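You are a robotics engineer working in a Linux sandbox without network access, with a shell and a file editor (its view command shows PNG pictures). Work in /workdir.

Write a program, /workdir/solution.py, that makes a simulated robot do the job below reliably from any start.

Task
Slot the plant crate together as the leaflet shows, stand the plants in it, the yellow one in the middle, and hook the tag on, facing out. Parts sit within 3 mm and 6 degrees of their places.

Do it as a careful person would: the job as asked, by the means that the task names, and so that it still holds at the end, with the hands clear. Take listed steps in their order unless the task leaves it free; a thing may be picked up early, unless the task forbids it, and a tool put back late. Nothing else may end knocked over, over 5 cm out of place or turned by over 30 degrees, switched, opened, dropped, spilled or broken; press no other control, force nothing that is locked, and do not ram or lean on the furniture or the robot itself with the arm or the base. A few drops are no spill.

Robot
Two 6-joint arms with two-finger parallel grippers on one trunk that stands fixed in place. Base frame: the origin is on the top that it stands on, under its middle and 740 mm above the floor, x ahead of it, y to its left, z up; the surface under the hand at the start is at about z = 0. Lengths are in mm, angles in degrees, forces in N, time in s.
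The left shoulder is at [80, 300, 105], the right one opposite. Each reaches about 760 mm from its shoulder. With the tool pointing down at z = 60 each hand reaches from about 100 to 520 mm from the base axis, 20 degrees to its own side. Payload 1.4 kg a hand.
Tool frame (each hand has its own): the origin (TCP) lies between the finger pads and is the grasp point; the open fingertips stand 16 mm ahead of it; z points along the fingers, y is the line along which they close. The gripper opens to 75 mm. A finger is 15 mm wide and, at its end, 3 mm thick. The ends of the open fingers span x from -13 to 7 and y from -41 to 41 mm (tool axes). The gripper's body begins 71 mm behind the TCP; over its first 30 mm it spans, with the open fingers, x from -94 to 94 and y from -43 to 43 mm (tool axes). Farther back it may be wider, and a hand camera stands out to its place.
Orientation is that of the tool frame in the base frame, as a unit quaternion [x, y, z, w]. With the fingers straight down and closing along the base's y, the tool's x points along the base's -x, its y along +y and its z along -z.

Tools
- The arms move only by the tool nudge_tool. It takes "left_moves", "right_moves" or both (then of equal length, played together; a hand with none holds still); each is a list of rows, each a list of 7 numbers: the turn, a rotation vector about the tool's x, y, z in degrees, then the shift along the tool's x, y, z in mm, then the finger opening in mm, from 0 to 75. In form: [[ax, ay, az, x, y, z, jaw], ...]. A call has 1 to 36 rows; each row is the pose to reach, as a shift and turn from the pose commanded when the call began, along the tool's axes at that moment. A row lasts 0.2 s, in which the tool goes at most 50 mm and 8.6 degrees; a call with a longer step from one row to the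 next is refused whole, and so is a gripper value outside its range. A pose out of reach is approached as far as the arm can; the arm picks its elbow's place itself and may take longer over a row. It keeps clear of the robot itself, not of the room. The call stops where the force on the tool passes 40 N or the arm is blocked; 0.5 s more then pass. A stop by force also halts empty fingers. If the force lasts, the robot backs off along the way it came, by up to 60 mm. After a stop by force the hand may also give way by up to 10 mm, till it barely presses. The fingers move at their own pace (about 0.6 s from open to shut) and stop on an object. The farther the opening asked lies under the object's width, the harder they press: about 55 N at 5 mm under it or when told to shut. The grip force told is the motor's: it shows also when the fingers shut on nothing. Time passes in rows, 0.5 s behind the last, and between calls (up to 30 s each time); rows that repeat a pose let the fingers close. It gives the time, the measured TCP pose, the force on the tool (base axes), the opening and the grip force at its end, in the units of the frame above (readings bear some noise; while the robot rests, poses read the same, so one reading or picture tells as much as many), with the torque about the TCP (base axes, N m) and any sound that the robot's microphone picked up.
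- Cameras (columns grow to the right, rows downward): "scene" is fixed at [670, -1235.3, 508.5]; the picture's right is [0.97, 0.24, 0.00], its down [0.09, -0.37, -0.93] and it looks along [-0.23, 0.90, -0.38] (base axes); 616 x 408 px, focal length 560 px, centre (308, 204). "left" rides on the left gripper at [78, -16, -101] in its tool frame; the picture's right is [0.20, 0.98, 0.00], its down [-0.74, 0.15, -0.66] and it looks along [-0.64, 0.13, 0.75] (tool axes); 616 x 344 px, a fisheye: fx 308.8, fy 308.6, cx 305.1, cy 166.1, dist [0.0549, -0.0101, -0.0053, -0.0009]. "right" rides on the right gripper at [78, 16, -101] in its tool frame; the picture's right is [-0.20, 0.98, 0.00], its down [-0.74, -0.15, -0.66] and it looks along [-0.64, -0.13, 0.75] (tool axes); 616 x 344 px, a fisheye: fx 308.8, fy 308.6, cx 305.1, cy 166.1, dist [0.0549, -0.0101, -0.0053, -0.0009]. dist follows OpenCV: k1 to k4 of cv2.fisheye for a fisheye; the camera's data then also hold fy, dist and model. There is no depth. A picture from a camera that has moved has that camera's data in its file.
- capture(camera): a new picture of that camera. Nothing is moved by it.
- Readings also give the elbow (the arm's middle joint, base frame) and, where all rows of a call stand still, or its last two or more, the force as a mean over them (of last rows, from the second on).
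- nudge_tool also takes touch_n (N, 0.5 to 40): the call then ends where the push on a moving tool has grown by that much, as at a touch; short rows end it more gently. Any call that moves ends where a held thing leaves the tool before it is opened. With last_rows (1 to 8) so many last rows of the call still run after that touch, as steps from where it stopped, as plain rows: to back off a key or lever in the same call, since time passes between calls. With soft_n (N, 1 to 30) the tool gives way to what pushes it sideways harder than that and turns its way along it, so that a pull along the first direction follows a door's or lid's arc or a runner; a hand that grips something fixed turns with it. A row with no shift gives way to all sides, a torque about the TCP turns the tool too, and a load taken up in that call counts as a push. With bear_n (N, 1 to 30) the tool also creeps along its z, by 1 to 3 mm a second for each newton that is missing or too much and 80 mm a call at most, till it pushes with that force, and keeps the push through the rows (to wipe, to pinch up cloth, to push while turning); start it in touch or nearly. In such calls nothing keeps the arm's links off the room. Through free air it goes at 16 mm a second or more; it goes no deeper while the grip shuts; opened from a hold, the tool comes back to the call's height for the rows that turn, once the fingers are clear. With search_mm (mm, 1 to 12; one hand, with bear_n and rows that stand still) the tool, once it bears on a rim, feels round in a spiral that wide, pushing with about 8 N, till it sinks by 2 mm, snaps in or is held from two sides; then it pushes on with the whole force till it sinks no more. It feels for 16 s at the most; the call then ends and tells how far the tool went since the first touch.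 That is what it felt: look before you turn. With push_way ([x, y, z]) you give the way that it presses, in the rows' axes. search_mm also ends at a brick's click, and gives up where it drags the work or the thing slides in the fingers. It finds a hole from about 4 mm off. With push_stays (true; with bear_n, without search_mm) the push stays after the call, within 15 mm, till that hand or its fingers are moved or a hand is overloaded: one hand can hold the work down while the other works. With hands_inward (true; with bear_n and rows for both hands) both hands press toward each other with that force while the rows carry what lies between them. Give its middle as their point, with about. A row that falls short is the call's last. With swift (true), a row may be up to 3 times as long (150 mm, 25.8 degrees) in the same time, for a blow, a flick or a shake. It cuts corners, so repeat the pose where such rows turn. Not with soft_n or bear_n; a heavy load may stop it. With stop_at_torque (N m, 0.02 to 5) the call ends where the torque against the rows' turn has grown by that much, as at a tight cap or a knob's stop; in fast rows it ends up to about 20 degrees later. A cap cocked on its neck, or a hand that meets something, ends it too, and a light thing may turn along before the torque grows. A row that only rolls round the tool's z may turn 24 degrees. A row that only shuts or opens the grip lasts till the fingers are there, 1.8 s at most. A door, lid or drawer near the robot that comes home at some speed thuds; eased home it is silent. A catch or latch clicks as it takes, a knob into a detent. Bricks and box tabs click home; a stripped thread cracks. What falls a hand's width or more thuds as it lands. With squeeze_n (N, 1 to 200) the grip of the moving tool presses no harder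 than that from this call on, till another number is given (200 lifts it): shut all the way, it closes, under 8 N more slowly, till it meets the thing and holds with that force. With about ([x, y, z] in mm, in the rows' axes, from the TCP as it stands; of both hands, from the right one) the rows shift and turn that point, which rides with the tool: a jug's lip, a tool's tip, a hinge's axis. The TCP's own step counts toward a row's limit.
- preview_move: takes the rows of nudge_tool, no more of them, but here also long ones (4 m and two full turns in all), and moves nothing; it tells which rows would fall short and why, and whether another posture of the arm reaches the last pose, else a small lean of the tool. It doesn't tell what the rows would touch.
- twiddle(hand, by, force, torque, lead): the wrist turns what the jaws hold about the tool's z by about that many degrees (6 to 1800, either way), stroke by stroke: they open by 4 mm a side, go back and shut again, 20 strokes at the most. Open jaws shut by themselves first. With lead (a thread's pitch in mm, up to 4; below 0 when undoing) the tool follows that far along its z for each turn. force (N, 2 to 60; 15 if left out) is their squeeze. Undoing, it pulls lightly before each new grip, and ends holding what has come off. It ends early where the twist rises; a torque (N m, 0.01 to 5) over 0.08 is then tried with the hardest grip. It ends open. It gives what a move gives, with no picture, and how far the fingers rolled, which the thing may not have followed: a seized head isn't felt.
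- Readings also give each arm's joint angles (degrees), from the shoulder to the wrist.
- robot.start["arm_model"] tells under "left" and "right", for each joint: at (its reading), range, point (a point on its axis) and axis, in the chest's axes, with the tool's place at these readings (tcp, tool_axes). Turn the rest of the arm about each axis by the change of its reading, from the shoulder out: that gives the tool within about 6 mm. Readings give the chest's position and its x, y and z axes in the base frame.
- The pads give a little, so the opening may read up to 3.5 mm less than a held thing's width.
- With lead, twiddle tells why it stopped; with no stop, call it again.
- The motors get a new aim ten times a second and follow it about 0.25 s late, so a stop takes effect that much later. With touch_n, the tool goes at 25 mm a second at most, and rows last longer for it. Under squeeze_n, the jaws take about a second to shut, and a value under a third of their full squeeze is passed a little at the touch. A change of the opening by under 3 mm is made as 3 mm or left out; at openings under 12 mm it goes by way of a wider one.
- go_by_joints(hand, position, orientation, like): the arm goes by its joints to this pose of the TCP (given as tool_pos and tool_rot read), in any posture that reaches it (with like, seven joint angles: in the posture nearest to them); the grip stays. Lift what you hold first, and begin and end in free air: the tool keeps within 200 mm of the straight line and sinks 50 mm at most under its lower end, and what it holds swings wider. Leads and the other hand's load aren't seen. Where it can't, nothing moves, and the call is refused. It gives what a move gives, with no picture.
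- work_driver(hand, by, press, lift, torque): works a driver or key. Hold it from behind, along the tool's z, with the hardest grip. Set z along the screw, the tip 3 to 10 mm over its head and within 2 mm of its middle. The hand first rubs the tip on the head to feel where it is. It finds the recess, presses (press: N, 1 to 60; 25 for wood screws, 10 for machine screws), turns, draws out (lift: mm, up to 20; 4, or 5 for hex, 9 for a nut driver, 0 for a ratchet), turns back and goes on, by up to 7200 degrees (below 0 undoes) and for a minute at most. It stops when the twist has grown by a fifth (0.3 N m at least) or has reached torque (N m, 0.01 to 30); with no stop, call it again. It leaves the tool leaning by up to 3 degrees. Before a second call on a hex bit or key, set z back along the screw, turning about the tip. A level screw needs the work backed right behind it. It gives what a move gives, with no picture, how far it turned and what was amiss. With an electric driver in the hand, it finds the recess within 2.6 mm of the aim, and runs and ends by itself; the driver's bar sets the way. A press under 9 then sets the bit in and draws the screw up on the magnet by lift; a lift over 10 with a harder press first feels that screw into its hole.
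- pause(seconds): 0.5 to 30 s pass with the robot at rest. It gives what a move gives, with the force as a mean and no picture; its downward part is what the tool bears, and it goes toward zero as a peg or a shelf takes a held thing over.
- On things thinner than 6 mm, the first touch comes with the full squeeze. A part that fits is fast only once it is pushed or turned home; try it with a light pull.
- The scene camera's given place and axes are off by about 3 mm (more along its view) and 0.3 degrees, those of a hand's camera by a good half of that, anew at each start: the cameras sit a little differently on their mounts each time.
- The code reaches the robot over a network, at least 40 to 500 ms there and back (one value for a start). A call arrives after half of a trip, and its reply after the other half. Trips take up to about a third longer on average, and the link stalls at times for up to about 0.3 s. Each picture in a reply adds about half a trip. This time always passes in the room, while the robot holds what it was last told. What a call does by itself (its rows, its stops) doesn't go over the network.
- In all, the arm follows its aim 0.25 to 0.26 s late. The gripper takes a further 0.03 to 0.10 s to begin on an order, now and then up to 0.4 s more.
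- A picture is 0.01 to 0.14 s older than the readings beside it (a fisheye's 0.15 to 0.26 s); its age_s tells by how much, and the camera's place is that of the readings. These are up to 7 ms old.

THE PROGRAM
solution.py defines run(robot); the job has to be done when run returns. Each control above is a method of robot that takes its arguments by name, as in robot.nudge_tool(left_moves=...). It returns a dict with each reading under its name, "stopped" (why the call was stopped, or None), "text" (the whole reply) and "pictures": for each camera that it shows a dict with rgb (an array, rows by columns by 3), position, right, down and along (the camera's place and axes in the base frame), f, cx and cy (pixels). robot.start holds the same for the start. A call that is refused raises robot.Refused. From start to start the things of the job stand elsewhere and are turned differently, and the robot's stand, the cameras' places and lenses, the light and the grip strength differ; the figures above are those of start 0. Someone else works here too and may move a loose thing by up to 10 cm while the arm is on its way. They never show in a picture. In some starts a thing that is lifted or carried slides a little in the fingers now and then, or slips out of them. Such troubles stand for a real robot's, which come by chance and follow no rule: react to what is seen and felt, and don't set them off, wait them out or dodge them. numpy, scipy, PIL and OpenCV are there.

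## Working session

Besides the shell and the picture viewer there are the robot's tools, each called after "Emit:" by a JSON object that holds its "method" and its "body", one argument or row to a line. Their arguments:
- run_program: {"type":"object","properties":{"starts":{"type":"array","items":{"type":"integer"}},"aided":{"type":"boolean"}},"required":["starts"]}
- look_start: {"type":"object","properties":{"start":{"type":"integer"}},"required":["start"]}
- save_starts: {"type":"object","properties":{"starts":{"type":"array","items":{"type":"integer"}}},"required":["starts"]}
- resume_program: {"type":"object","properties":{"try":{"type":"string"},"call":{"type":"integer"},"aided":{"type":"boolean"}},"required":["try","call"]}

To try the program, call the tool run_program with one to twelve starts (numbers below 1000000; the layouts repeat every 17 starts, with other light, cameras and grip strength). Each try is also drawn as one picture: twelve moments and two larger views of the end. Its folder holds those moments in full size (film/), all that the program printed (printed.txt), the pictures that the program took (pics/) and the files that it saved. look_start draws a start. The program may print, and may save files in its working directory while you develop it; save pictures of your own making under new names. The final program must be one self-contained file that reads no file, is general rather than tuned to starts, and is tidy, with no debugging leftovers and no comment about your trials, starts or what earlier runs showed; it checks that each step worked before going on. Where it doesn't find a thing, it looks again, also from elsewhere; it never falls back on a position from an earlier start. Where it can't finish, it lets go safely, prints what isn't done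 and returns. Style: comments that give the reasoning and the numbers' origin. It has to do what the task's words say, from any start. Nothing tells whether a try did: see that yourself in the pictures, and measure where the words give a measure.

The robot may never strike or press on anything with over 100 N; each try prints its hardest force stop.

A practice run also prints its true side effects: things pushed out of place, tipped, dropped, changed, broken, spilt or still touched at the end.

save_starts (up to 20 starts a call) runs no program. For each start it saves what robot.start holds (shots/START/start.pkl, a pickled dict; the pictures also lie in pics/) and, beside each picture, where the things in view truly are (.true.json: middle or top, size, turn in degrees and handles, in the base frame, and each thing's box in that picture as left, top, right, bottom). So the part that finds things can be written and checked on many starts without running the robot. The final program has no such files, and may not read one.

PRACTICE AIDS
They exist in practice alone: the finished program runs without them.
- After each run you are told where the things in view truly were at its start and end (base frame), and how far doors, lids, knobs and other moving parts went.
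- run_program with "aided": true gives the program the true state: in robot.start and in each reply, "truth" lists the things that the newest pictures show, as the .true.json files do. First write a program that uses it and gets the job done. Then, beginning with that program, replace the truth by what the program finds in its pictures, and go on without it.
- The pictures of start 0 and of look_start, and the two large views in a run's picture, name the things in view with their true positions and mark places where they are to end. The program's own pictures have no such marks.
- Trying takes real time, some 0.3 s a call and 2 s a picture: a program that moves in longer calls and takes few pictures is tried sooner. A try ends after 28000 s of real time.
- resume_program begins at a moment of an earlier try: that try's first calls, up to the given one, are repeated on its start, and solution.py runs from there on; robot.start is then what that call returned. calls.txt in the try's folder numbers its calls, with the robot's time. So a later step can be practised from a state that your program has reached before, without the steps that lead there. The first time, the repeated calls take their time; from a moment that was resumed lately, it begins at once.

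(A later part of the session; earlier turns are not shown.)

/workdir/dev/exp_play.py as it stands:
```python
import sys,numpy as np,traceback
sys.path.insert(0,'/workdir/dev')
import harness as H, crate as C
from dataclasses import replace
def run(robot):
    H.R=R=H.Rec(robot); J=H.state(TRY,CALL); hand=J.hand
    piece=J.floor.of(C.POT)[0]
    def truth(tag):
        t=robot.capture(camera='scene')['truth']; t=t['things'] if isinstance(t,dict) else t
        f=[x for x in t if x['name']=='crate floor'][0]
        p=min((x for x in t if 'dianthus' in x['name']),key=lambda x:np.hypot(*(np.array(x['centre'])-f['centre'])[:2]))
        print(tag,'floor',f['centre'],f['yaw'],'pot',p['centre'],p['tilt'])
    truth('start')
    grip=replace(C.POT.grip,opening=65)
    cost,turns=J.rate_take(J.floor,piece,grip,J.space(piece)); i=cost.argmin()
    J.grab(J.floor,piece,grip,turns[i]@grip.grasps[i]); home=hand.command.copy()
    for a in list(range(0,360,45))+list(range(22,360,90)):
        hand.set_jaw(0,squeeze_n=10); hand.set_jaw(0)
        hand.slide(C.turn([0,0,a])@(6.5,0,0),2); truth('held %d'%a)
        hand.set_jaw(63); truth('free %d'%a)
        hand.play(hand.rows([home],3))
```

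```bash
cd /workdir; cat src/e_job.py | sed -n 460,892p
```

```text
        later = np.minimum([(self.rate_take(*source, cleared)[0] + puts[source[2]]).min(1) for source in sources], 1000)
        now = [take[0] + puts[grip] - HOPELESS * (thing is not self.rack)
               for (thing, _, grip), take in zip(sources, takes)]
        total, i, j = min((now[i][j].min() + later[range(len(sources)), order].sum() - later[i, j], i, j)
                          for order in itertools.permutations(range(len(seats)), len(sources))
                          for i, j in enumerate(order))
        if np.isinf(total):
            raise GiveUp('no grasp takes the next %s to its place' % kind.name)
        return pick(i, j, now[i][j])

    # ------------------------------------------------------------ taking and putting

    def holds(self):
        return abs(self.hand.width - self.gripped) < 3

    def grab(self, thing, piece, grip, grasp):
        """Shut the fingers on the piece, with the tool at that pose on it; returns where that is."""
        hand, belief = self.hand, self.belief

        def target():
            return belief.place(thing) @ piece.at @ grasp

        # A plant or the tag is far out and at the picture's edge from up here, so it is looked at once more lower down.
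        far = piece.kind in (POT, TAG)
        self.travel(backed(target(), grip.run_in + 25 * far), grip.opening, OVER_PLANTS if far else CRUISE)
        for _ in range(1 + far):
            before = target()
            self.observe(thing)
            if norm((target() - before)[:3, 3]) > 30:
                raise Retry('the %s is not where it seemed' % thing.name)
            self.move(backed(target(), grip.run_in))
        hand.straight(target(), 5)
        self.observe(thing)
        if norm((target() - belief.tool())[:3, 3]) > 12:
            hand.balk(target(), 'the hand has not got to the %s' % thing.name)
        # Shutting shakes the joints free of their friction, and the arm then settles on its command.
        hand.straight(target())
        hand.set_jaw(0, squeeze_n=grip.squeeze)
        hand.set_jaw(0)
        if abs(hand.width - grip.width + 1) > 3.5:  # the pads give by about a millimetre
            hand.set_jaw(grip.opening)
            hand.slide(-grip.run_in * belief.tool()[:3, 2])
            hand.shunned.append(target())
            raise Moved(thing)
        self.grip, self.gripped = grip, hand.width
        return target()

    def take(self, thing, piece, grip, turned, grasp):
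        belief = self.belief
        target, lift = self.grab(thing, piece, grip, turned @ grasp), self.way_out(thing, piece)
        # The pads square the part up; along them it sits as far off as the hand was.
        miss = untwist(inv(target) @ belief.tool())
        belief.grasp, self.held = inv(grasp), piece
        belief.reset(Belief.GRIP, (-miss[0], 0, -miss[2], 0, -miss[4], 0), (1.5, .15, 1.5, .25, 1, .25))
        self.origin = thing, piece.rest
        thing.pieces.remove(piece)
        piece.settle(np.eye(4))
        belief.loosen(thing.slot, (2, 2, .5))
        self.hand.slide(lift)
        self.look()

    def let_go(self):
        """Open and draw back; the held part has to be on the map by now."""
        self.held = None
        self.hand.relax()
        self.hand.set_jaw(self.grip.release, squeeze_n=200)
        self.hand.slide(-self.grip.run_in * self.belief.tool()[:3, 2])

    def strain(self, place):
        """The cost of the hardest slat to fit, were the floor at that place."""
        space = self.space(*self.floor.pieces)
        slats = [(s, s.kind.grip) for s in self.seats if s.kind in (LONG, END)]
        return max((self.rate(grip, place @ s.at, grip.grasps, space, grip.release, (s.hover + 22) * UP)[0]
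                    + grip.costs).min() for s, grip in slats)

    def make_room(self):
        """The wrist cannot lift a slat over the posts if it is far off and crosswise: then turn the floor first."""
        here, space = self.belief.place(self.floor), self.space(*self.floor.pieces)
        if self.strain(here) < CRAMPED:
            return
        # Well within the 50 mm and 30 degrees by which a thing may end out of its place.
        shifts = [np.zeros(3)] + [30 * T[:3, 0] for T in yaws(60)]
        moves = [np.r_[shift, yaw * UP] for shift in shifts for yaw in range(-21, 22, 7)]
        moves = [m for m in moves if not m.any()
                 or space.gaps(here @ twist(m), self.floor.pieces[0].shape.skin())[:-1].min() > 8]
        move = min(moves, key=lambda m: self.strain(here @ twist(m)) + norm(m) / 4)
        if move.any():
            self.slide_floor(move)

    def slide_floor(self, move):
        belief, board, grip = self.belief, self.floor.pieces[0], BY_THE_WALL
        self.inspect(self.floor, board)
        here, space = belief.place(self.floor), self.space(board)
        cost = sum(space.cost(place @ grip.grasps, skin(grip.opening)) for place in (here, here @ twist(move)))
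        grasp = grip.grasps[(cost + grip.costs).argmin()]
        self.grab(self.floor, board, grip, grasp)
        try:
            self.hand.play(self.hand.joints(belief.place(self.floor) @ twist(np.linspace(0, move, 16)) @ grasp))
        finally:
            T = belief.tool() @ inv(grasp)
            belief.reset(self.floor.slot, (*T[:2, 3], yaw_of(T)), (5, 5, 3))
            self.let_go()

    def put(self):
        piece, kind = self.held, self.held.kind
        seats = self.open_seats(kind, piece)
        if not seats or not self.goal and kind not in (LONG, END):
            return self.set_down()
        self.inspect(self.floor, self.floor.pieces[0])
        if not self.goal:
            return self.perch()
        grasp = inv(self.belief.in_hand())[None]
        seat, cost, turns = min(((seat, *self.rate_seat(seat, grasp)) for seat in seats),
                                key=lambda r: r[1][0] - 20 * (r[0] is self.goal))
        if np.isinf(cost[0]) and kind is TAG:  # it would not stand to be taken anew
            raise GiveUp('the tag cannot be brought to its place')
        if np.isinf(cost[0]) or kind is POT and cost[0] > CRAMPED and grasp[0, 2, 2] > -.8:
            return self.set_down()
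        height = self.insert(seat, turns[0])
        seat.piece = piece
        piece.settle(seat.home() @ turns[0])
        self.floor.pieces.append(piece)
        self.let_go()
        if not self.refit(self.observe(self.floor), piece, SEATED) or height > 2.5:
            self.confirm(self.inspect(self.floor, piece), piece, height > 2.5 and kind is not POT)

    def confirm(self, view, piece, doubtful=False):
        """A piece of the crate that is seen out of its place has to be taken again."""
        if not doubtful and self.refit(view, piece, SEATED) is not False:
            return
        found = self.refit(view, piece, (3, 3, 15, 4, 4, 6))
        error = untwist(inv(piece.rest) @ piece.at)
        if found and norm(error[:3]) < 3 and norm(error[3:]) < 6:  # the task's tolerances
            return
        for seat in self.seats:
            if seat.piece is piece:
                seat.piece = None
        piece.settle(piece.at)
        if not found:
            self.floor.pieces.remove(piece)
            self.lost = piece, (self.belief.place(self.floor) @ piece.at)[:3, 3], (self.floor, piece.at)
        raise Retry('one %s is not in its place' % piece.kind.name)

    def check_tag(self):
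        """Nothing guides the tag along its slat.  If it has ended near the tolerance, hang it again and aim off."""
        seat = self.seats[-1]
        tag, off = seat.piece, seat.piece.at[0, 3] - TAG_MIDDLE
        if abs(off) > 2.2:
            seat.at, seat.piece = seat.at @ flat(x=-.7 * off), None
            tag.settle(tag.at)
            raise Retry('the tag hangs %.1f mm off the middle' % abs(off))

    def insert(self, seat, turned):
        """Peck at the rim, lightly, till the part goes in; then press it home.

        Sliding about on the rim would only rock the posts.  So after each miss the hand
        rises, corrects what the picture showed, and comes down again.
        """
        kind, hand, belief = seat.kind, self.hand, self.belief
        foot = flat(z=kind.foot)

        def tool_for(x, y, yaw, height):
            return belief.place(self.floor) @ seat.home() @ turned @ flat(x, y, yaw, height) @ inv(belief.in_hand())

        def measure():
            """x, y, yaw and height of the part's foot against its home."""
            self.observe(self.floor)
            E = inv(belief.place(self.floor) @ seat.home() @ turned @ foot) @ belief.tool() @ belief.in_hand() @ foot
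            return np.array([E[0, 3], E[1, 3], yaw_of(E), E[2, 3]])

        def margin(error):
            """Positive where the part would go in."""
            across = np.abs(error[..., 1]) + kind.play[2] * np.abs(np.radians(error[..., 2]))
            return np.minimum(kind.play[0] - np.abs(error[..., 0]), kind.play[1] - across)

        # What the camera may have got wrong, weighted by how well it explains the misses so far.
        # A fifth of the guesses are far out, for when an outline has caught a wrong edge.
        biases = self.rng.normal(size=(750, 3)) * kind.doubt * np.repeat((1, 3), (600, 150))[:, None]
        odds = np.ones(len(biases))

        def chances(error):
            return np.clip(.5 + margin(error[..., None, :3] + biases), 0, 1)

        def descend(error):
            for rim in kind.rims:
                hand.slide(-(error[3] - rim + 6) * UP, 2)
                error = measure()
                if error[3] > rim - 3:
                    break
            return error

        entry, hover = kind.rims[0], seat.hover
        self.travel(tool_for(0, 0, 0, hover + 14))
        measure()
        for _ in range(3):
            self.approach(tool_for(0, 0, 0, hover), 14 * UP)
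            error = measure()
            hand.learn(belief.tool())
            if kind is not POT or margin(error) > -2.5:
                break
        wish, patience = np.zeros(3), 0
        for count in range(24):
            hand.ease(tool_for(*wish, entry + 3.5), (hover - entry + 7) * UP)
            before = measure()
            hand.learn(belief.tool(), max(1 / (count + 1.4), .35))  # a running mean
            patience += 1
            if chances(before) @ odds < (.8 - .1 * patience) * (chances(wish) @ odds):
                continue
            error = descend(before)
            if error[3] < kind.rims[-1] - 3:
                break
            odds *= 1 - .85 * chances(before)
            wish, patience = -biases[(chances(-biases) @ odds).argmax()], 0
        else:
            raise Retry('the %s does not go in' % kind.name)
        # The arm gives about 0.6 N for each mm that the command lies beyond the seat.  Where it is
        # blocked it slides off sideways, so the push ends there: the part drops the last bit by itself.
        for beyond in (2,) if kind is POT else (3, 6, 6, 6):
            hand.slide(-(error[3] + beyond) * UP, 6)
            error = measure()
            if error[3] < 1.5 or norm(error[:2]) > 4:
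                break
        if error[3] > 8:
            raise Retry('the %s does not go home' % kind.name)
        return max(error[3], 0)

    def spot(self, T, space, air):
        """The held part's pose T let down to the ground, if that is even there and it has that much air."""
        load = self.held.shape.skin()
        grounds = {self.ground_at(point[:2]) for point in apply(T, load[:, :3])}
        place = shifted(T, (max(grounds) - lowest(T, load)) * UP)
        if len(grounds) == 1 and space.gaps(shifted(place, 25 * UP), load).min() > air:
            return place

    def free_place(self, attitude, radii, sides):
        """The best free place for the held part in that attitude, turned by one of sides from the arm's bearing."""
        kind, grip, space, grasp = self.held.kind, self.grip, self.space(), inv(self.belief.in_hand())
        # The table is only sure to be there between the arm's base and the kit.
        right = min(map(self.arm.bearing, apply(self.belief.place(self.tray), self.tray.pieces[0].shape.points)))
        best = HOPELESS, None
        for bearing, radius, side in itertools.product(np.arange(right - 8, 20, 8), radii, sides):
            place = self.spot(flat(*self.arm.around(bearing, radius, 0)[:2], bearing + side) @ attitude, space, 22)
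            if place is None:
                continue
            cost, turns = self.rate(grip, place, grasp[None], space, grip.opening, 30 * UP)
            cost = cost[0] + norm(place[:3, 3] - self.belief.tool()[:3, 3]) / 50
            if attitude[2, 2] < .7 and cost < best[0]:
                again = FALLEN[kind].rescue
                grasps = again.grasps[again.costs < DETOUR]
                cost += self.rate(again, place, grasps, space, again.opening, 30 * UP)[0].min()
            if cost < best[0]:
                best = cost, place @ turns[0]
        return best[1]

    def set_down(self):
        """Stand the held part on a free spot, where it can be taken again from above.

        If it is held too flat for that, lay it crosswise near the base: there the wrist leans far both ways.
        """
        kind, belief, grasp = self.held.kind, self.belief, inv(self.belief.in_hand())
        upright = flat(yaw=np.degrees(np.arctan2(grasp[0, 1], grasp[1, 1])))  # the fingers close along y
        options = [(upright, range(330, 500, 30), (0,)), (upright, (240, 280, 320), (-90, 90)),
                   (upright, (510, 540), (0,))]
        if kind in FALLEN:
            lying = LAID if kind in (LONG, END) else pose(turn([0, -90 * np.sign(grasp[2, 0]), 0])) @ upright
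            options.append((lying, (240, 280, 320, 360), (-90, -60, 60, 90)))
        for option in options:
            place = self.free_place(*option)
            if place is not None:
                break
        else:
            raise GiveUp('there is no room to set the %s down' % kind.name)
        self.travel(shifted(place, 25 * UP) @ grasp)
        self.see(self.look(), self.tray)
        self.approach(shifted(place, -5 * UP) @ inv(belief.in_hand()), 30 * UP)
        self.release(place)

    def perch(self):
        """Lay a slat that is held by its edges on top of a post: there the fingers can get under it."""
        belief, piece, faces = self.belief, self.held, FALLEN[self.held.kind].direct
        floor, space, grasp = belief.place(self.floor), self.space(), inv(belief.in_hand())[None]
        onward = np.min([self.rate_ahead(seat, faces.grasps) for seat in self.open_seats(piece.kind)], 0)
        options = []
        for post, yaw in itertools.product(self.floor.of(POST), yaws(15)):
            at = post.at @ yaw @ flat(y=-6, z=POST_HEIGHT + 3) @ LAID  # its middle stays 6 mm inside the post's top
            cost, turns = self.rate(self.grip, floor @ at, grasp, space, self.grip.release, 30 * UP)
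            again = self.rate(faces, floor @ at, faces.grasps, space, faces.opening, 25 * UP, faces.lean)[0]
            options.append((cost[0] + (again + faces.costs + onward).min(), at, turns[0]))
        cost, at, turned = min(options, key=lambda option: option[0])
        if cost > HOPELESS:
            raise GiveUp('there is no room to take the %s by its faces' % piece.kind.name)

        def tool_for(height):
            return shifted(belief.place(self.floor) @ at @ turned, height * UP) @ inv(belief.in_hand())

        self.travel(tool_for(25))
        self.observe(self.floor)
        self.approach(tool_for(5), 20 * UP)
        self.observe(self.floor)
        self.hand.learn(belief.tool())
        self.approach(tool_for(-3), 20 * UP)
        piece.settle(at)
        self.floor.pieces.append(piece)
        self.let_go()
        self.confirm(self.inspect(self.floor, piece), piece)
        piece.settle(piece.at)

    def vacant(self, piece):
        """The thing that stands for the piece on the map while it is on its own."""
        if piece.kind is POT:
            return self.plants[list(self.blossom).index(piece)]
        return next(thing for thing in self.spares if not thing.pieces)

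    def release(self, place):
        """Let go of the held part, which stays by itself about at that place."""
        T = self.belief.tool() @ self.belief.in_hand()
        self.enter(self.vacant(self.held), self.held, pose(place[:3, :3], (*T[:2, 3], place[2, 3])))
        self.let_go()

    def save_plant(self):
        """The pot has slid down and hangs by its flowers: stand it up, right here if there is room."""
        belief = self.belief
        belief.grasp = inv(belief.tool()) @ shifted(belief.tool() @ belief.in_hand(), -22 * UP)
        belief.reset(Belief.GRIP, 0, (6, 2, 6, 3, 6, 3))
        self.gripped = self.hand.width
        self.look()
        T = belief.tool() @ belief.in_hand()
        place = self.spot(flat(*T[:2, 3], yaw_of(T)), self.space(), 4)
        if place is None:
            return self.set_down()
        self.hand.slide((place[2, 3] - T[2, 3] - 2) * UP, 4)
        self.release(place)

    def recover(self):
        """Put the lost piece back on the map: it may have dropped into its holder again."""
        piece, point, (thing, at) = self.lost
        piece.settle(at)
        if thing.pieces and piece.kind is not POT:
            view = self.look_at((self.belief.place(thing) @ at)[:3, 3] * (1, 1, 0) + 30 * UP)
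            if not self.see(view, thing):
                raise Moved(thing)
            if self.refit(view, piece, (8, 1, .5, 2, .5, 1), thing):
                piece.settle(at @ flat(x=(inv(at) @ piece.at)[0, 3]))
                thing.pieces.append(piece)
                self.lost = None
                return
        if piece.kind not in FALLEN:
            raise GiveUp('the %s has fallen where it cannot be taken by its hook' % piece.kind.name)
        thing, self.lost = self.vacant(piece), None
        self.enter(thing, piece, flat(*point[:2], 0, self.ground_at(point[:2])))
        raise Moved(thing)

    def withdraw(self):
        """Out of whatever the hand is in, the way it came."""
        T = self.belief.tool()
        if self.held:
            self.hand.set_jaw(0)  # if the part has slipped, the fingers may still be closing
        if self.held and not self.holds():
            if self.held.kind is POT and self.hand.width > 25:
                return self.save_plant()
            self.lost, self.held = (self.held, (T @ self.belief.in_hand())[:3, 3], self.origin), None
        low = lowest(T, self.hand_skin(self.hand.jaw)[-len(self.held.shape.skin()) if self.held else 0:])
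        if low < 80:
            self.hand.relax()
            self.hand.slide((85 - low) * UP if self.held else -45 * T[:3, 2])

    # ------------------------------------------------------------ the whole

    def step(self):
        """Fit the next part in the leaflet's order."""
        kind = self.held.kind if self.held else next(seat.kind for seat in self.seats if not seat.piece)
        if not self.held:
            sources = self.sources(kind)
            for thing, piece in sources:
                if thing in self.spares:
                    view = self.inspect(thing, piece)
                    if kind is POST:
                        self.find_grooves(view, thing, piece)
            if kind in (POT, TAG):
                self.inspect(*sources[0])
            *pick, self.goal = self.choose(kind)
            self.take(*pick)
        self.put()

    def do(self):
        self.survey()
        attempts, missing, begun = collections.Counter(), None, False
        while True:
            done = sum(bool(seat.piece) for seat in self.seats)
            attempts[done] += 1
            if attempts[done] > 14:
                raise GiveUp('too many attempts at one part')
            try:
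                if missing:
                    self.find_again(missing)
                    missing = None
                if self.lost:
                    self.recover()
                if not begun:
                    self.make_room()
                    begun = True
                if done == len(self.seats):
                    view = self.inspect(self.floor, self.floor.pieces[0])
                    for seat in self.seats:
                        self.confirm(view, seat.piece)
                    return self.check_tag()
                self.step()
            except Retry as why:
                print('Trying again:', why)
                missing = why.thing if isinstance(why, Moved) else missing
                with contextlib.suppress(Retry):  # then the way up to cruising height has to do
                    self.withdraw()

    def leave(self):
        """Set down what is still held, and take the hand away from the work."""
        with contextlib.suppress(Retry, GiveUp):
            if self.held:
                self.withdraw()
            if self.held:
                self.set_down()
        with contextlib.suppress(Retry):
            self.travel(aim(self.arm.around(-30, 250, 180), -30, 13), self.hand.jaw if self.held else 75)


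def run(robot):
    job = Job(robot)
    try:
        job.do()
        print('The crate is built, planted and tagged.')
    except (GiveUp, Retry) as why:
        left = [seat.kind.name for seat in job.seats if not seat.piece]
        print('Stopped: %s.  Not done: %s.' % (why, ', '.join(left) or 'the last check'))
    job.leave()
```

```bash
cd /workdir; sed -i "s/^def run(robot):/TRY='053_start98'; CALL=309\ndef run(robot):/" dev/exp_play.py; printf "import sys; sys.path.insert(0,'/workdir/dev')\nfrom exp_play import run\n" > solution.py; ls runs | tail -12; ls; cat dev/harness.py; tail -5 runs/053_start98/detail.txt; grep -n "POT\b\|POT_" src/a_shapes.py
```

```text
052_start90
052_start91
052_start92
053_start100
053_start101
053_start93
053_start94
053_start95
053_start96
053_start97
053_start98
053_start99
dev
pics
runs
shots
solution.py
src
start0
v
import sys,pickle,time,traceback,numpy as np,zlib
sys.path.insert(0,'/workdir/dev')
import crate as C
np.set_printoptions(precision=1,suppress=True,linewidth=220)
class Rec:
    def __init__(s,robot): s.r=robot; s.start=robot.start; s.log=[('start',{},robot.start)]; s.Refused=robot.Refused; s.t=0
    def __getattr__(s,n):
        def f(**k):
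            r=getattr(s.r,n)(**k); s.log.append((n,k,r)); s.t=r.get('time',s.t); return r
        return f
class Play:
    class Refused(Exception): pass
    def __init__(s,log): s.all=log; s.start=log[0][2]; s.log=log[:1]; s.t=0
    def __getattr__(s,n):
        def f(**k):
            if len(s.log)>=len(s.all): raise EOFError
            e=s.all[len(s.log)]; assert e[0]==n,(len(s.log),n,e[0]); s.log.append(e); s.t=e[2].get('time',s.t); return e[2]
        return f
R=None; J=None
OUT=sys.stdout
def P(*a): print('[%d]'%(len(R.log)-1),*a,file=OUT,flush=True)
def say(*a):
    P('SAY',*a)
    if OUT is not sys.stdout: print(*a)

def wrap(cls,name,after=None,before=None):
    f=getattr(cls,name)
    def g(s,*a,**k):
        if before: before(s,*a,**k)
        r=f(s,*a,**k)
        if after: after(s,r,*a,**k)
        return r
    setattr(cls,name,g)
last={}; OV=[]
_track=C.track
def track(view,pieces,expected,spread,others,rng):
    m=_track(view,pieces,expected,spread,others,rng); last.update(m=m,view=view,jump=C.untwist(C.inv(expected)@m.T),spread=spread); OV.append((len(R.log)-1,m.samples.pixels.astype(np.float32),m.found.copy(),m.share)); return m

def ms():
    m=last['m']; j=last['jump']; return 'n%d %.2f d%.0f'%(m.seen,m.share,j@C.inv(last['spread'])@j)
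import io
STATES={}
SHARED=lambda:[C.POST,C.LONG,C.END,C.POT,C.TAG]+[k.shape for k in (C.POST,C.LONG,C.END,C.POT,C.TAG)]+[k.grip for k in (C.POST,C.LONG,C.END,C.POT,C.TAG)]+[f.rescue for f in C.FALLEN.values()]+[C.FALLEN[k].direct for k in (C.LONG,C.END)]
class Pk(pickle.Pickler):
    def persistent_id(s,o):
        if o is R: return -1
        if isinstance(o,(C.Kind,C.Shape,C.Grip)):
            for i,k in enumerate(SHARED()):
                if o is k: return i
class Uk(pickle.Unpickler):
    def persistent_load(s,i): return R if i==-1 else SHARED()[i]
def snap(tag=None):
    f=io.BytesIO(); Pk(f).dump(J); STATES[len(R.log)-1 if tag is None else tag]=zlib.compress(f.getvalue())
def state(d,n):
    S=pickle.load(open('/workdir/runs/%s/states.pkl'%d,'rb'))
    if n not in S: print(list(S))
    J=Uk(io.BytesIO(zlib.decompress(S[n]))).load()
    if not hasattr(J,'lost'): J.lost=J.fallen and (*J.fallen,J.origin); J.grip=J.held and J.held.kind.grip
    return J
def hook():
    C.track=track; C.print=say
    _b=C.blooms
    def blooms(v,T,b):
        r=_b(v,T,b); pts=np.array(list(C.itertools.product(range(-15,16,5),range(-15,16,5),(75,85)))); ro,co,sh=v.cells(v.project(C.apply(T,pts)))
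        if r is not None: P('    blooms',b.__name__,'%.2f'%b(*v.image[ro,co][sh].T).mean(),r)
        return r
    C.blooms=blooms
    def init(s,r,*a):
        global J; J=s
    wrap(C.Job,'__init__',init)
    wrap(C.Job,'see',lambda s,r,v,t,*a:P('  see',t.name,ms(),s.belief.x[t.slot],'off',s.belief.offset,'' if r else 'FAIL %s'%r))
    wrap(C.Job,'see_held',lambda s,r,v:P('  held',ms(),s.belief.x[18:24],'mount',s.belief.x[12:15],'w',s.hand.width,'' if r else 'FAIL'))
    wrap(C.Job,'refit',lambda s,r,v,p,sp,*a:P('  refit',p.kind.name,ms(),C.untwist(p.at),'' if r else 'FAIL %s'%r))
    wrap(C.Job,'locate',lambda s,r,t,*a:P('locate',t.name,r,s.belief.x[t.slot],t.z,'off',s.belief.offset))
    def tilt(T): return 'tilt %.0f'%np.degrees(np.arccos(-T[2,2]))
    wrap(C.Job,'take',before=lambda s,t,p,gr,y,g:P('TAKE',p.kind.name,t.name,p.at[:2,3],'heading %.0f'%C.yaw_of(p.at@y@g@np.diag([-1.,1,-1,1])),tilt(g),'t',R.t,'cpu %.0f'%time.process_time()))
    wrap(C.Job,'insert',before=lambda s,seat,y:P('INSERT',seat.kind.name,seat.at[:2,3],'turn %.0f'%C.yaw_of(y)),after=lambda s,r,seat,y:P('HOME'))
    wrap(C.Job,'choose',before=lambda s,*a:snap())
    wrap(C.Job,'put',before=lambda s,*a:snap())
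    wrap(C.Job,'find_again',before=lambda s,t:P('FIND',t.name))
    wrap(C.Job,'set_down',before=lambda s:P('STAGE'))
    wrap(C.Job,'perch',before=lambda s:P('PERCH'))
    wrap(C.Job,'locate_lying',lambda s,r,t,*a:P('locate_lying',r,s.belief.x[t.slot],t.z,C.untwist(t.pieces[0].at)))
    wrap(C.Hand,'learn',lambda s,r,*a:P('  lag',np.round(s.lag*10)))
    def prof(fr,ev,arg):
        if ev=='return' and fr.f_code.co_name=='measure' and arg is not None: P(' ERR',np.round(arg,2).tolist(),'F',R.log[-2][2].get('right_contact_force'))
        if ev=='return' and fr.f_code.co_name=='take' and 'miss' in fr.f_locals: P(' miss',fr.f_locals['miss'],'w',J.hand.width)
    sys.setprofile(prof)
def run(robot,live=True):
    global R,OUT
    if live: OUT=open('detail.txt','w')
    R=Rec(robot) if live else robot; hook()
    try: C.run(R)
    except EOFError: pass
    except Exception: say(traceback.format_exc())
    finally:
        sys.setprofile(None); P('end t',R.t,'cpu %.0f'%time.process_time())
        snap('end'); pickle.dump(STATES,open('states.pkl' if live else '/workdir/runs/%s/states.pkl'%sys.argv[1],'wb'))
        pickle.dump(OV,open('ov.pkl' if live else '/workdir/runs/%s/ov.pkl'%sys.argv[1],'wb'))
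        if live:
            import cv2
            for n,k,r in R.log:
                for p in r.get('pictures',{}).values(): p['rgb']=cv2.imencode('.png',np.ascontiguousarray(p['rgb']))[1]
            pickle.dump(R.log,open('log.pkl','wb'))
def load(d):
    import cv2
    L=pickle.load(open('/workdir/runs/%s/log.pkl'%d,'rb'))
    for n,k,r in L:
        for p in r.get('pictures',{}).values(): p['rgb']=cv2.imdecode(p['rgb'],1)
    return L
if __name__=='__main__':
  import harness; harness.run(harness.Play(load(sys.argv[1])[:int(sys.argv[2])+1 if len(sys.argv)>2 else None]),False)
[453]   refit plant n29 0.68 d0 [66.8  0.4  8.   0.1 -0.2 75. ] 
[453]   refit plant n59 0.78 d0 [-1.4 -1.6  8.3 -0.1 -0.1 30. ] 
[453]   refit tag n109 0.79 d0 [ -0.4 -46.1  69.7   0.6   0.1   0.6] 
[453] SAY The crate is built, planted and tagged.
[454] end t 982.9 cpu 216
173:POT_HOLES, POT_HOLE_BOTTOM = (-66, 66, 0), 8.
184:    for x in POT_HOLES:
342:POT = Kind('plant', pot_shape(),
```

Emit:
{"method": "resume_program", "body": {
  "try": "053_start98",
  "call": 309,
  "aided": true
}}

```text
start 98: the program ran to its end; ended at 794 s after 95 calls; force stops 0; side effects: none; picture: runs/054_start98/film.png
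truly, at the start (base frame, mm): crate floor middle [407.0, -230.0, 10.0], turned -45.0 degrees; grooved corner post middle [119.0, -37.0, 44.0], turned -45.0 degrees; grooved corner post middle [155.0, -74.0, 44.0], turned 45.0 degrees; grooved corner post middle [192.0, -111.0, 44.0], turned 45.0 degrees; grooved corner post middle [229.0, -147.0, 44.0], turned -45.0 degrees; long slat middle [336.0, 70.0, 33.0], turned -45.0 degrees; long slat middle [294.0, 28.0, 33.0], turned -45.0 degrees; end slat middle [196.0, 12.0, 33.0], turned -45.0 degrees; end slat middle [278.0, -70.0, 33.0], turned -45.0 degrees; pink dwarf dianthus middle [600.0, -382.0, 54.0], turned 30.0 degrees; yellow dwarf dianthus middle [677.0, -476.0, 54.0], turned 100.0 degrees; pink dwarf dianthus middle [711.0, -375.0, 54.0], turned 170.0 degrees; chalk tag middle [552.0, -479.0, 34.0], turned -60.0 degrees; plant crate leaflet middle [558.0, 86.0, 133.0], turned -38.0 degrees; crate plant board middle [638.0, -429.0, 24.0], turned -60.0 degrees; crate timber board middle [252.0, -14.0, 10.0], turned -45.0 degrees
truly, at the end (base frame, mm): crate floor middle [407.0, -230.0, 10.0], turned -45.0 degrees; grooved corner post middle [518.0, -277.0, 44.0], turned 136.0 degrees; grooved corner post middle [295.0, -183.0, 44.0], turned -45.0 degrees; grooved corner post middle [359.0, -118.0, 44.0], turned -135.0 degrees; grooved corner post middle [454.0, -340.0, 44.0], turned 45.0 degrees; long slat middle [373.0, -263.0, 45.0], turned 135.0 degrees; long slat middle [439.0, -196.0, 45.0], turned 135.0 degrees; end slat middle [325.0, -149.0, 45.0], turned -135.0 degrees; end slat middle [488.0, -310.0, 45.0], turned 46.0 degrees; pink dwarf dianthus middle [360.0, -185.0, 54.0], turned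 94.0 degrees; yellow dwarf dianthus middle [677.0, -476.0, 54.0], turned 100.0 degrees; pink dwarf dianthus middle [711.0, -375.0, 54.0], turned 170.0 degrees; chalk tag middle [552.0, -479.0, 34.0], turned -60.0 degrees; crate timber board middle [252.0, -14.0, 10.0], turned -45.0 degrees; plant crate leaflet middle [558.0, 86.0, 133.0], turned -38.0 degrees; crate plant board middle [638.0, -429.0, 24.0], turned -60.0 degrees
start floor [407.0, -230.0, 10.0] -45.0 pot [360.0, -185.0, 54.0] 0
held 0 floor [407.0, -230.0, 10.0] -45.0 pot [362.0, -184.0, 54.0] 1
free 0 floor [407.0, -230.0, 10.0] -45.0 pot [361.0, -184.0, 54.0] 0
held 45 floor [407.0, -230.0, 10.0] -45.0 pot [362.0, -183.0, 54.0] 1
free 45 floor [407.0, -230.0, 10.0] -45.0 pot [362.0, -183.0, 54.0] 0
held 90 floor [407.0, -230.0, 10.0] -45.0 pot [360.0, -180.0, 54.0] 0
free 90 floor [407.0, -230.0, 10.0] -45.0 pot [360.0, -181.0, 54.0] 0
held 135 floor [407.0, -230.0, 10.0] -45.0 pot [360.0, -181.0, 54.0] 0
free 135 floor [407.0, -230.0, 10.0] -45.0 pot [360.0, -181.0, 54.0] 0
held 180 floor [407.0, -230.0, 10.0] -45.0 pot [359.0, -182.0, 54.0] 0
free 180 floor [407.0, -230.0, 10.0] -45.0 pot [359.0, -182.0, 54.0] 0
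held 225 floor [407.0, -230.0, 10.0] -45.0 pot [358.0, -184.0, 54.0] 1
free 225 floor [407.0, -230.0, 10.0] -45.0 pot [358.0, -183.0, 54.0] 0
held 270 floor [407.0, -230.0, 10.0] -45.0 pot [360.0, -186.0, 54.0] 0
free 270 floor [407.0, -230.0, 10.0] -45.0 pot [360.0, -185.0, 54.0] 0
held 315 floor [407.0, -230.0, 10.0] -45.0 pot [361.0, -186.0, 54.0] 1
free 315 floor [407.0, -230.0, 10.0] -45.0 pot [360.0, -185.0, 54.0] 0
held 22 floor [407.0, -230.0, 10.0] -45.0 pot [362.0, -184.0, 54.0] 0
free 22 floor [407.0, -230.0, 10.0] -45.0 pot [361.0, -184.0, 54.0] 0
held 112 floor [407.0, -230.0, 10.0] -45.0 pot [359.0, -181.0, 54.0] 0
free 112 floor [407.0, -230.0, 10.0] -45.0 pot [360.0, -181.0, 54.0] 0
held 202 floor [407.0, -230.0, 10.0] -45.0 pot [358.0, -183.0, 54.0] 0
free 202 floor [407.0, -230.0, 10.0] -45.0 pot [358.0, -183.0, 54.0] 0
held 292 floor [407.0, -230.0, 10.0] -45.0 pot [360.0, -186.0, 54.0] 1
free 292 floor [407.0, -230.0, 10.0] -45.0 pot [360.0, -185.0, 54.0] 0
```

```bash
cd /workdir; sed -n 165,394p src/a_shapes.py
```

```text
def rectangle(x, y, length, width):
    return np.array([(-1, -1), (1, -1), (1, 1), (-1, 1)]) * (length / 2, width / 2) + (x, y)


FLOOR_TOP, BOARD_TOP = 20., 8.
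MORTISES = [(112, 45, 180), (112, -45, 90), (-112, 45, -90), (-112, -45, 0)]  # x, y, post's yaw
POT_HOLES, POT_HOLE_BOTTOM = (-66, 66, 0), 8.
POST_HEIGHT, TENON, SLAT_HEIGHT = 58., 11., 50.
GROOVE_OFFSET = -2.5  # of a groove's middle from the post's, toward the outside of the crate
TAG_ON_STAND = flat(0, -100, 0, 48)


def floor_shape():
    s = Shape()
    s.block(0, 0, 252, 118, 0, FLOOR_TOP, .3)  # rounded and pale like the table: counts less
    for x, y, _ in MORTISES:
        s.loop(rectangle(x, y, 14.5, 14.5), FLOOR_TOP, count=8)
    for x in POT_HOLES:
        s.arc(x, FLOOR_TOP, 22)
    return s


def post_shape():
    """Origin in the middle of the shoulder; the grooves, 7.5 wide and 6 deep, open to +x and +y."""
    s = Shape()
    h, e, a, b = 11.9, 5.9, GROOVE_OFFSET - 3.75, GROOVE_OFFSET + 3.75
    s.prism(np.array([(-h, -h), (h, -h), (h, a), (e, a), (e, b), (h, b),
                      (h, h), (b, h), (b, e), (a, e), (a, h), (-h, h)]), 0, POST_HEIGHT, count=6)
    for plan in (-h, h, -h, a), (-h, a, -h, h), (-h, e, -h, e), (b, h, b, h):
        s.box(*plan, 0, POST_HEIGHT)
    s.loop(rectangle(0, 0, 13, 13), -TENON, count=8)
    for corner in rectangle(0, 0, 13, 13):
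        s.edge((*corner, -TENON), (*corner, 0))
    s.box(-6.5, 6.5, -6.5, 6.5, -TENON, 1)
    s.solid(0, 0, 24, 24, -TENON, POST_HEIGHT)
    return s


def slat_shape(length):
    """Origin in the middle of the lower edge; the long edges are rounded, the ends cut square."""
    s = Shape()
    x, r = length / 2, 1.3
    for side in -1, 1:
        for z, out in (0, -r), (SLAT_HEIGHT, r):
            s.edge((-x, 3 * side, z), (x, 3 * side, z), bevel=(0, r * side, out))
            s.edge((x * side, -2.5, z), (x * side, 2.5, z), count=6)
        for y in -3, 3:
            s.edge((x * side, y, r), (x * side, y, SLAT_HEIGHT - r))
    s.box(-x, x, -3, 3, 0, SLAT_HEIGHT)
    s.solid(0, 0, length, 6, 0, SLAT_HEIGHT)
    return s


@functools.cache
def pot_shape(far=200., high=150.):
    """Origin under the pot; the outline is the one seen from (-far, 0, high)."""
    s = Shape(is_round=True)
    # The flanks lie where the sight lines touch the cone and the band that tops it.
    cone, band = np.degrees(np.arccos(np.clip([-(19 + .145 * high) / far, -26.4 / far], -.95, .95)))
    for side in 1, -1:
        s.edge(turn([0, 0, side * cone]) @ (19, 0, 0), turn([0, 0, side * cone]) @ (23.9, 0, 34), count=20)
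        s.edge(turn([0, 0, side * band]) @ (26.4, 0, 38), turn([0, 0, side * band]) @ (26.4, 0, 50), count=6)
    s.arc(0, 0, 19, *((cone + 8, 352 - cone, 20) if high > -10 else (0, 351, 40)))
    s.arc(0, 38, 26.4, band + 5, 355 - band, 24)
    if high < 60:
        s.arc(0, 50, 26.4, band + 5, 355 - band, 24)
    else:  # from above the rim shows against the soil, and at its sides
        s.arc(0, 50, 23.3, 95, 265, 30)
        s.arc(0, 50, 26.4, 70, band, 6)
        s.arc(0, 50, 26.4, 360 - band, 290, 6)
        share = (38 - s.points[:, 2:]) / (high - s.points[:, 2:])
        under_band = norm((s.points + share * ((-far, 0, high) - s.points))[:, :2], axis=1) < 26.9
        s.weight[under_band & (s.points[:, 2] < 37)] = 0
    for top in 10, 24:
        s.box(0, 12, -16 - .145 * top, 16 + .145 * top, top - 9, 50)
    s.box(0, 12, -24, 24, 36, 49)
    s.box(-15, 15, -22, 22, 55, 90)  # the flowers
    s.solid(0, 0, 0, 0, 0, 91, 26.5)
    return s


def tag_shape():
    """Origin under the middle of the hook's bridge; the writing faces -y."""
    s = Shape()
    s.loop(np.array([(-25, -7), (25, -7), (25, -4), (12, -4),
                     (12, 7), (-12, 7), (-12, -4), (-25, -4)]), 3, count=8)
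    for y, width, low in (-5.5, 50, -31), (5.5, 24, -12):  # the plate and the hook's leg
        s.loop(rectangle(0, y, width, 3), low, count=8)
        for corner in rectangle(0, y, width, 3):
            s.edge((*corner, low), (*corner, 3))
        s.box(-width / 2, width / 2, y - 1.5, y + 1.5, low, 3)
    s.box(-12, 12, -7, 7, 0, 3)
    s.solid(0, 0, 50, 14, -31, 3)
    return s


POST_SOCKETS = [flat(x, -110, yaw, 20) for x, yaw in ((-78, 0), (-26, 90), (26, 90), (78, 0))]
LONG_HOLDERS = [flat(0, y, 0, BOARD_TOP) for y in (60, 120)]
END_HOLDERS = [flat(x, -20, 0, BOARD_TOP) for x in (-58, 58)]


def rack_shape():
    """The board that holds the timber."""
    s = Shape()
    s.block(0, 0, 240, 300, 0, BOARD_TOP, .4)
    s.block(0, -110, 210, 40, BOARD_TOP, 20, .5)
    for holders, length in (LONG_HOLDERS, 140), (END_HOLDERS, 50):
        for holder, side in itertools.product(holders, (-7.6, 7.6)):
            s.block(holder[0, 3], holder[1, 3] + side, length, 8.2, BOARD_TOP, 19.5, .3)
    return s


def tray_shape():
    """The board that holds the plants, with the tag's stand."""
    s = Shape()
    s.block(0, 0, 240, 300, 0, BOARD_TOP, .4)
    s.block(*TAG_ON_STAND[:2, 3], 80, 6, BOARD_TOP, TAG_ON_STAND[2, 3])
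    return s


@dataclass(eq=False)
class Grip:
    """One way of holding a part."""
    width: float    # between the fingers
    opening: float  # of the fingers on the way in
    release: float  # of the fingers when letting go
    squeeze: float  # N
    run_in: float   # the fingers are clear of the part this far back along the tool
    turns: list     # that leave the part looking the same
    choices: list   # (tool pose on the part, cost)
    lean: float = 0.   # the fingers may tip the part about its lower edge by this much as they shut
    brush: float = 0.  # so much of the fingertips may touch things

    def __post_init__(self):
        self.grasps, self.costs = (np.array(column) for column in zip(*self.choices))


@dataclass(eq=False)
class Kind:
    """How one kind of part is taken and fitted."""
    name: str
    shape: Shape
    grip: Grip
    lift: float   # the part is free of its holder this far up
    rims: tuple   # the part meets a rim of its seat this far above home
    foot: float   # height on the part of the face that meets the rim
    play: tuple   # at the rim: along x, along y, and half the length that has to go in
    doubt: tuple  # how far the camera may misjudge x, y and yaw
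    slack: tuple  # how far the part may stray in its seat: shift and turn


def choices(x, z, headings, tilts, best, extra=0.):
    """The camera sees most of the work at the best tilt, so others cost a little."""
    return [(aim((x, 0, z), h, t), abs(t - best) / 10 + extra) for h in headings for t in tilts]


def yaws(step):
    return [flat(yaw=yaw) for yaw in range(0, 360, step)]


POST = Kind('post', post_shape(),
            Grip(24, 44, 38, 200, 45, yaws(360), choices(0, 44, (0, 90, 180, 270), range(5, 50, 5), 15)),
            25, (TENON,), -TENON, (.75, .75, 0), (.6, .3, 0), (.6, .6, .1, .15, .15, 2))
# A holder lets a slat lean by 5 degrees.  A long one is taken so near its end that the camera sees that.
# The second grasps are for where the wrist barely reaches high enough to lift a slat over the posts.
LONG = Kind('long slat', slat_shape(210),
            Grip(6, 30, 22, 200, 35, yaws(180),
                 choices(-62, 42, (0,), range(0, 40, 5), 15) + choices(-62, 33, (0,), range(-30, 35, 10), 15, 30), 3.5),
            22, (POST_HEIGHT,), 0, (1, .75, 105), (.8, .3, .2), (.7, .6, .1, .7, .05, .25))
END = Kind('end slat', slat_shape(76),
           Grip(6, 30, 20, 200, 40, yaws(180),
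                choices(0, 42, (0,), range(5, 65, 5), 15) + choices(0, 33, (0,), range(30, 60, 5), 15, 30), 3.5),
           25, (POST_HEIGHT,), 0, (1, .75, 38), (.8, .3, .3), (.7, .6, .1, .7, .1, .6))
# A plant is taken by the band under its rim, and gently.  The farthest ones need the fingertips,
# and so flat a hand that it has to stay high to clear the board.
POT = Kind('plant', pot_shape(),
           Grip(53, 75, 62, 10, 70, yaws(15),
                [(backed(aim((-3, 0, 55 - t / 9 + high), 0, t), short), abs(t - 20) / 10 + short + 4 * high)
                 for t in (*range(10, 50, 5), *range(50, 66, 3))
                 for short, high in ((0, 0), (6, 0), (10, 0), (6, 4), (10, 4))[:2 if t < 59 else 5]]),
           25, (12,), 0, (2.5, 2.5, 0), (1, 1, 0), (1.5, 1.5, .3, .7, .7, .01))
# The tag is held by the fingertips, as one of them has to pass between the slat and the flowers.
TAG = Kind('tag', tag_shape(),
           Grip(14, 34, 20, 15, 35, yaws(360),
                [(backed(T, 8) @ flat(x=x), cost + x / 2) for x in (0, 5)
                 for T, cost in choices(0, 0, (0, 180), np.arange(20, 56, 2.5), 25)]),
           42, (31, 12), -12, (2, 1, 12), (.5, .5, .5), (1.5, .7, .2, 1.5, .3, 1.5))
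# The bare floor is slid by the wall between its middle hole and its side, the fingertips 9 mm down.
BY_THE_WALL = Grip(38, 56, 56, 200, 30, yaws(360),
                   [(backed(T @ flat(y=y), 16), cost) for y in (-40, 40)
                    for T, cost in choices(0, 11, (0, 180), range(10, 40, 5), 20)])


class Piece:
    """A shape and its pose on the thing that bears it."""

    def __init__(self, shape, at=np.eye(4), kind=None):
        self.shape, self.kind = shape, kind
        self.settle(at)

    def settle(self, at):
        self.at = self.rest = at

    @property
    def lies(self):
        return self.at[2, 2] < .7

    def likely(self):
        """Where it was seen last, but standing as gravity makes it."""
        stray = inv(self.rest) @ self.at
        return self.rest @ flat(*np.clip(stray[:2, 3], -3, 3), yaw_of(stray))


class Thing:
    """Pieces that stand level and move together; slot is their place in the filter's state."""

    def __init__(self, name, slot, pieces):
        self.name, self.slot, self.pieces = name, slot, pieces
        self.z, self.known = 0., False

    def of(self, kind):
        return [p for p in self.pieces if p.kind is kind]

    @property
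    def ample(self):
        """So many edge samples tell the thing from a chance match."""
        return 40 if self.pieces[0].kind else 100
```

```bash
cd /workdir; mkdir -p dev/src_053; cp src/*.py dev/src_053/; cp dev/src_052/*.py src/; sh dev/build.sh; cp dev/wrapper.py solution.py; cat src/d_search.py | sed -n 120,200p; cat dev/inject.py; cat dev/inject.json
```

```text
# Ratios of the channels, so that they hold in any light; pale wood has blue above half its green.
def pink(r, g, b):
    return (r > 2 * g) & (b > g) & (r > 1.3 * b) & (r > 30)


def yellow(r, g, b):
    return (b < .38 * g) & (g > .58 * r) & (r > g) & (r > 50)


def terracotta(r, g, b):
    return (g > .3 * r) & (g < .62 * r) & (b < .9 * g) & (r > 30)


def green(r, g, b):
    return (g > 1.1 * r) & (g > 1.1 * b)


def reddish(r, g, b):
    """Posts: clearly redder than the table, which is most of the wood in any picture."""
    ratio = (r + 5) / (g + 5)
    return ratio > 1.11 * np.median(ratio[r > b])


def blooms(view, T, blossom):
    """Whether that colour shows over a pot at T (camera frame); None if it is out of view or behind the pot."""
    points = np.array(list(itertools.product(range(-15, 16, 5), range(-15, 16, 5), (75, 85))))
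    row, column, shows = view.cells(view.project(apply(T, points)))
    if shows.mean() > .7 and inv(T)[2, 3] > 0:
        return bool(blossom(*view.image[row, column][shows].T).mean() > .08)


# ---------------------------------------------------------------- parts that have fallen over

DETOUR = 50.  # the cost of setting a part down once more
MIDDLE = flat(z=25)  # of a post or a slat
LAID = pose(turn([90, 0, 0])) @ inv(MIDDLE)  # a slat on its face, about its middle; its upper edge is at -y
TOPPLED_POST = pose(turn([0, 90, 0]), (0, 0, 12)) @ inv(MIDDLE)
TOPPLED_POT = pose(turn([0, 90, 0]), (-78, 0, 26.4))  # on its band, the flowers over the origin


@dataclass
class Fallen:
    """How a part that lies is found and taken."""
    colour: callable  # None for a plant, which is found by its flowers
    patch: tuple      # length and width of that colour from above, and its height over the table
    attitudes: list   # that the part may have on the ground, with the patch along x
    direct: Grip      # with which it can go straight to its seat
    rescue: Grip      # for where there is no room for that


def by_sides(kind, heights, headings, tilts, shorts):
    """The usual grip, but the fingers stop short of the part's axis, or they would meet the table."""
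    options = []
    for z, heading, tilt, short in itertools.product(heights, headings, tilts, shorts):
        T = backed(aim((0, 0, z), heading, tilt), short)
        sunk = kind.foot + 8 - lowest(T, skin(kind.grip.width))  # into the table, were the part stood up
        options.append((T, short + (DETOUR + sunk / 5) * (sunk > 0)))
    return replace(kind.grip, choices=options)


def fallen_slat(kind, length, faces):
    """It may lean on something.  Lying flat, it is taken by its edges, the fingertips brushing the ground."""
    attitudes = [yaw @ pose(turn([roll, 0, 0])) @ inv(MIDDLE) for yaw in yaws(180) for roll in (0, 30, 55, 75, 90)]
    attitudes = [shifted(T, -lowest(T, kind.shape.skin()) * UP) for T in attitudes]
    turns = [MIDDLE @ pose(turn([0, flip, 0])) @ inv(MIDDLE) @ yaw for flip in (0, 180) for yaw in yaws(180)]
    options = [(inv(LAID) @ backed(aim((x, 0, abs(tilt) / 11 - 7), 0, tilt), 16), abs(x) / 8 + abs(tilt) / 2)
               for x in np.linspace(-1, 1, 5) * (length / 2 - 9) for tilt in range(-24, 49, 12)]
    # The wrist gets no nearer than 20 degrees to level fingers; the lower one then lifts the edge by 17 mm.
    return Fallen(green, (length, SLAT_HEIGHT, 18), attitudes, replace(kind.grip, opening=56, lean=20, choices=faces),
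                  Grip(SLAT_HEIGHT, 61, 61, 200, 25, turns, options, brush=9.5))


FALLEN = {POST: Fallen(reddish, (66, 24, 18), [yaw @ TOPPLED_POST @ roll for yaw in yaws(180) for roll in yaws(90)],
                       POST.grip, by_sides(POST, (44, 30, 14), (0, 90, 180, 270),
                                           (*range(-120, -39, 10), *range(50, 141, 10)), (8, 11))),
          POT: Fallen(None, (36, 36, 36), [yaw @ TOPPLED_POT for yaw in yaws(20)],
                      POT.grip, by_sides(POT, (45,), (0,), range(-120, 141, 8), (0, 5, 9))),
          LONG: fallen_slat(LONG, 210, LONG.grip.choices),
          END: fallen_slat(END, 76, choices(0, 50, (0,), range(0, 30, 5), 15))}  # shallow, to miss a post under it
"""practice only: go on from a saved state of an earlier try, with a made-up trouble.  Settings in dev/inject.json"""
import sys,json,pickle,time,traceback,numpy as np
sys.path.insert(0,'/workdir/dev')
import harness as H, crate as C
class Done(Exception): pass
class Slippy(H.Rec):
    """opens the fingers for a moment once the tool has risen so far with a part in it"""
    rises=(); z0=None
    rise=property(lambda s:s.rises[0] if s.rises else None)
    def nudge_tool(s,**k):
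        J=H.J; fake=False
        if not J.held: s.z0=None
        if s.rise is not None and J.held:
            if s.z0 is None: s.z0=J.arm.forward(J.hand.command)[2,3]
            rows=np.array(k['right_moves']); T=J.arm.forward(J.hand.command)
            z=C.apply(T,rows[:,3:6])[:,2]-s.z0
            if (z>s.rise).any():
                m=int((z>s.rise).argmax()); rows=np.vstack([rows,rows[-1:],rows[-1:],rows[-1:]])[:m+3]
                rows[m:m+2,6]=min(75,J.hand.width+14); k=dict(k,right_moves=rows.tolist()); H.P('slip at',s.rises.pop(0)); s.z0=None; fake=True
        r=s.r.nudge_tool(**k)
        if fake: r['stopped']='the held thing left the tool'; r['text']+=r['stopped']; H.P('INJECTED slip')
        s.log.append(('nudge_tool',k,r)); s.t=r['time']; return r
def run(robot):
    cfg=json.load(open('/workdir/dev/inject.json'))
    H.OUT=open('detail.txt','w'); H.R=R=Slippy(robot); H.hook()
    J=H.J=H.state(cfg['try'],cfg['call']); R.rises=cfg.get('rise',[])
    exec(cfg.get('code',''),dict(J=J,C=C,np=np,H=H,shift=lambda names,*d:shift(J,names,*d)))
    J.survey=lambda:None
    n0=sum(bool(s.piece) for s in J.seats); step=J.step
    def limited():
        if sum(bool(s.piece) for s in J.seats)>=n0+cfg.get('parts',1): raise Done
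        step()
    H.snap=(lambda snap:lambda *a:(J.__dict__.pop('survey',0),J.__dict__.pop('step',0),snap(*a),J.__dict__.update(step=limited)))(H.snap)
    J.step=limited
    try:
        try: J.do(); H.say('all done')
        except Done: H.say('parts done')
        except (C.GiveUp,C.Retry) as why: H.say('Stopped:',why)
        J.leave()
    except Exception: H.say(traceback.format_exc())
    finally:
        import cv2
        sys.setprofile(None); H.P('end t',R.t,'cpu %.0f'%time.process_time())
        H.snap('end'); pickle.dump(H.STATES,open('states.pkl','wb')); pickle.dump(H.OV,open('ov.pkl','wb'))
        for n,k,r in R.log:
            for p in r.get('pictures',{}).values(): p['rgb']=cv2.imencode('.png',np.ascontiguousarray(p['rgb']))[1]
        pickle.dump(R.log,open('log.pkl','wb'))
def shift(J,names,dx,dy,yaw):
    ts=[t for t in J.things if t.name in names]; c=J.belief.place(ts[0])
    M=C.flat(dx,dy)@c@C.flat(yaw=yaw)@C.inv(c)
    for t in ts:
        T=M@J.belief.place(t); J.belief.x[t.slot]=(*T[:2,3],C.yaw_of(T))
{"try":"047_start79","call":203,"parts":2,"rise":[105]}
```

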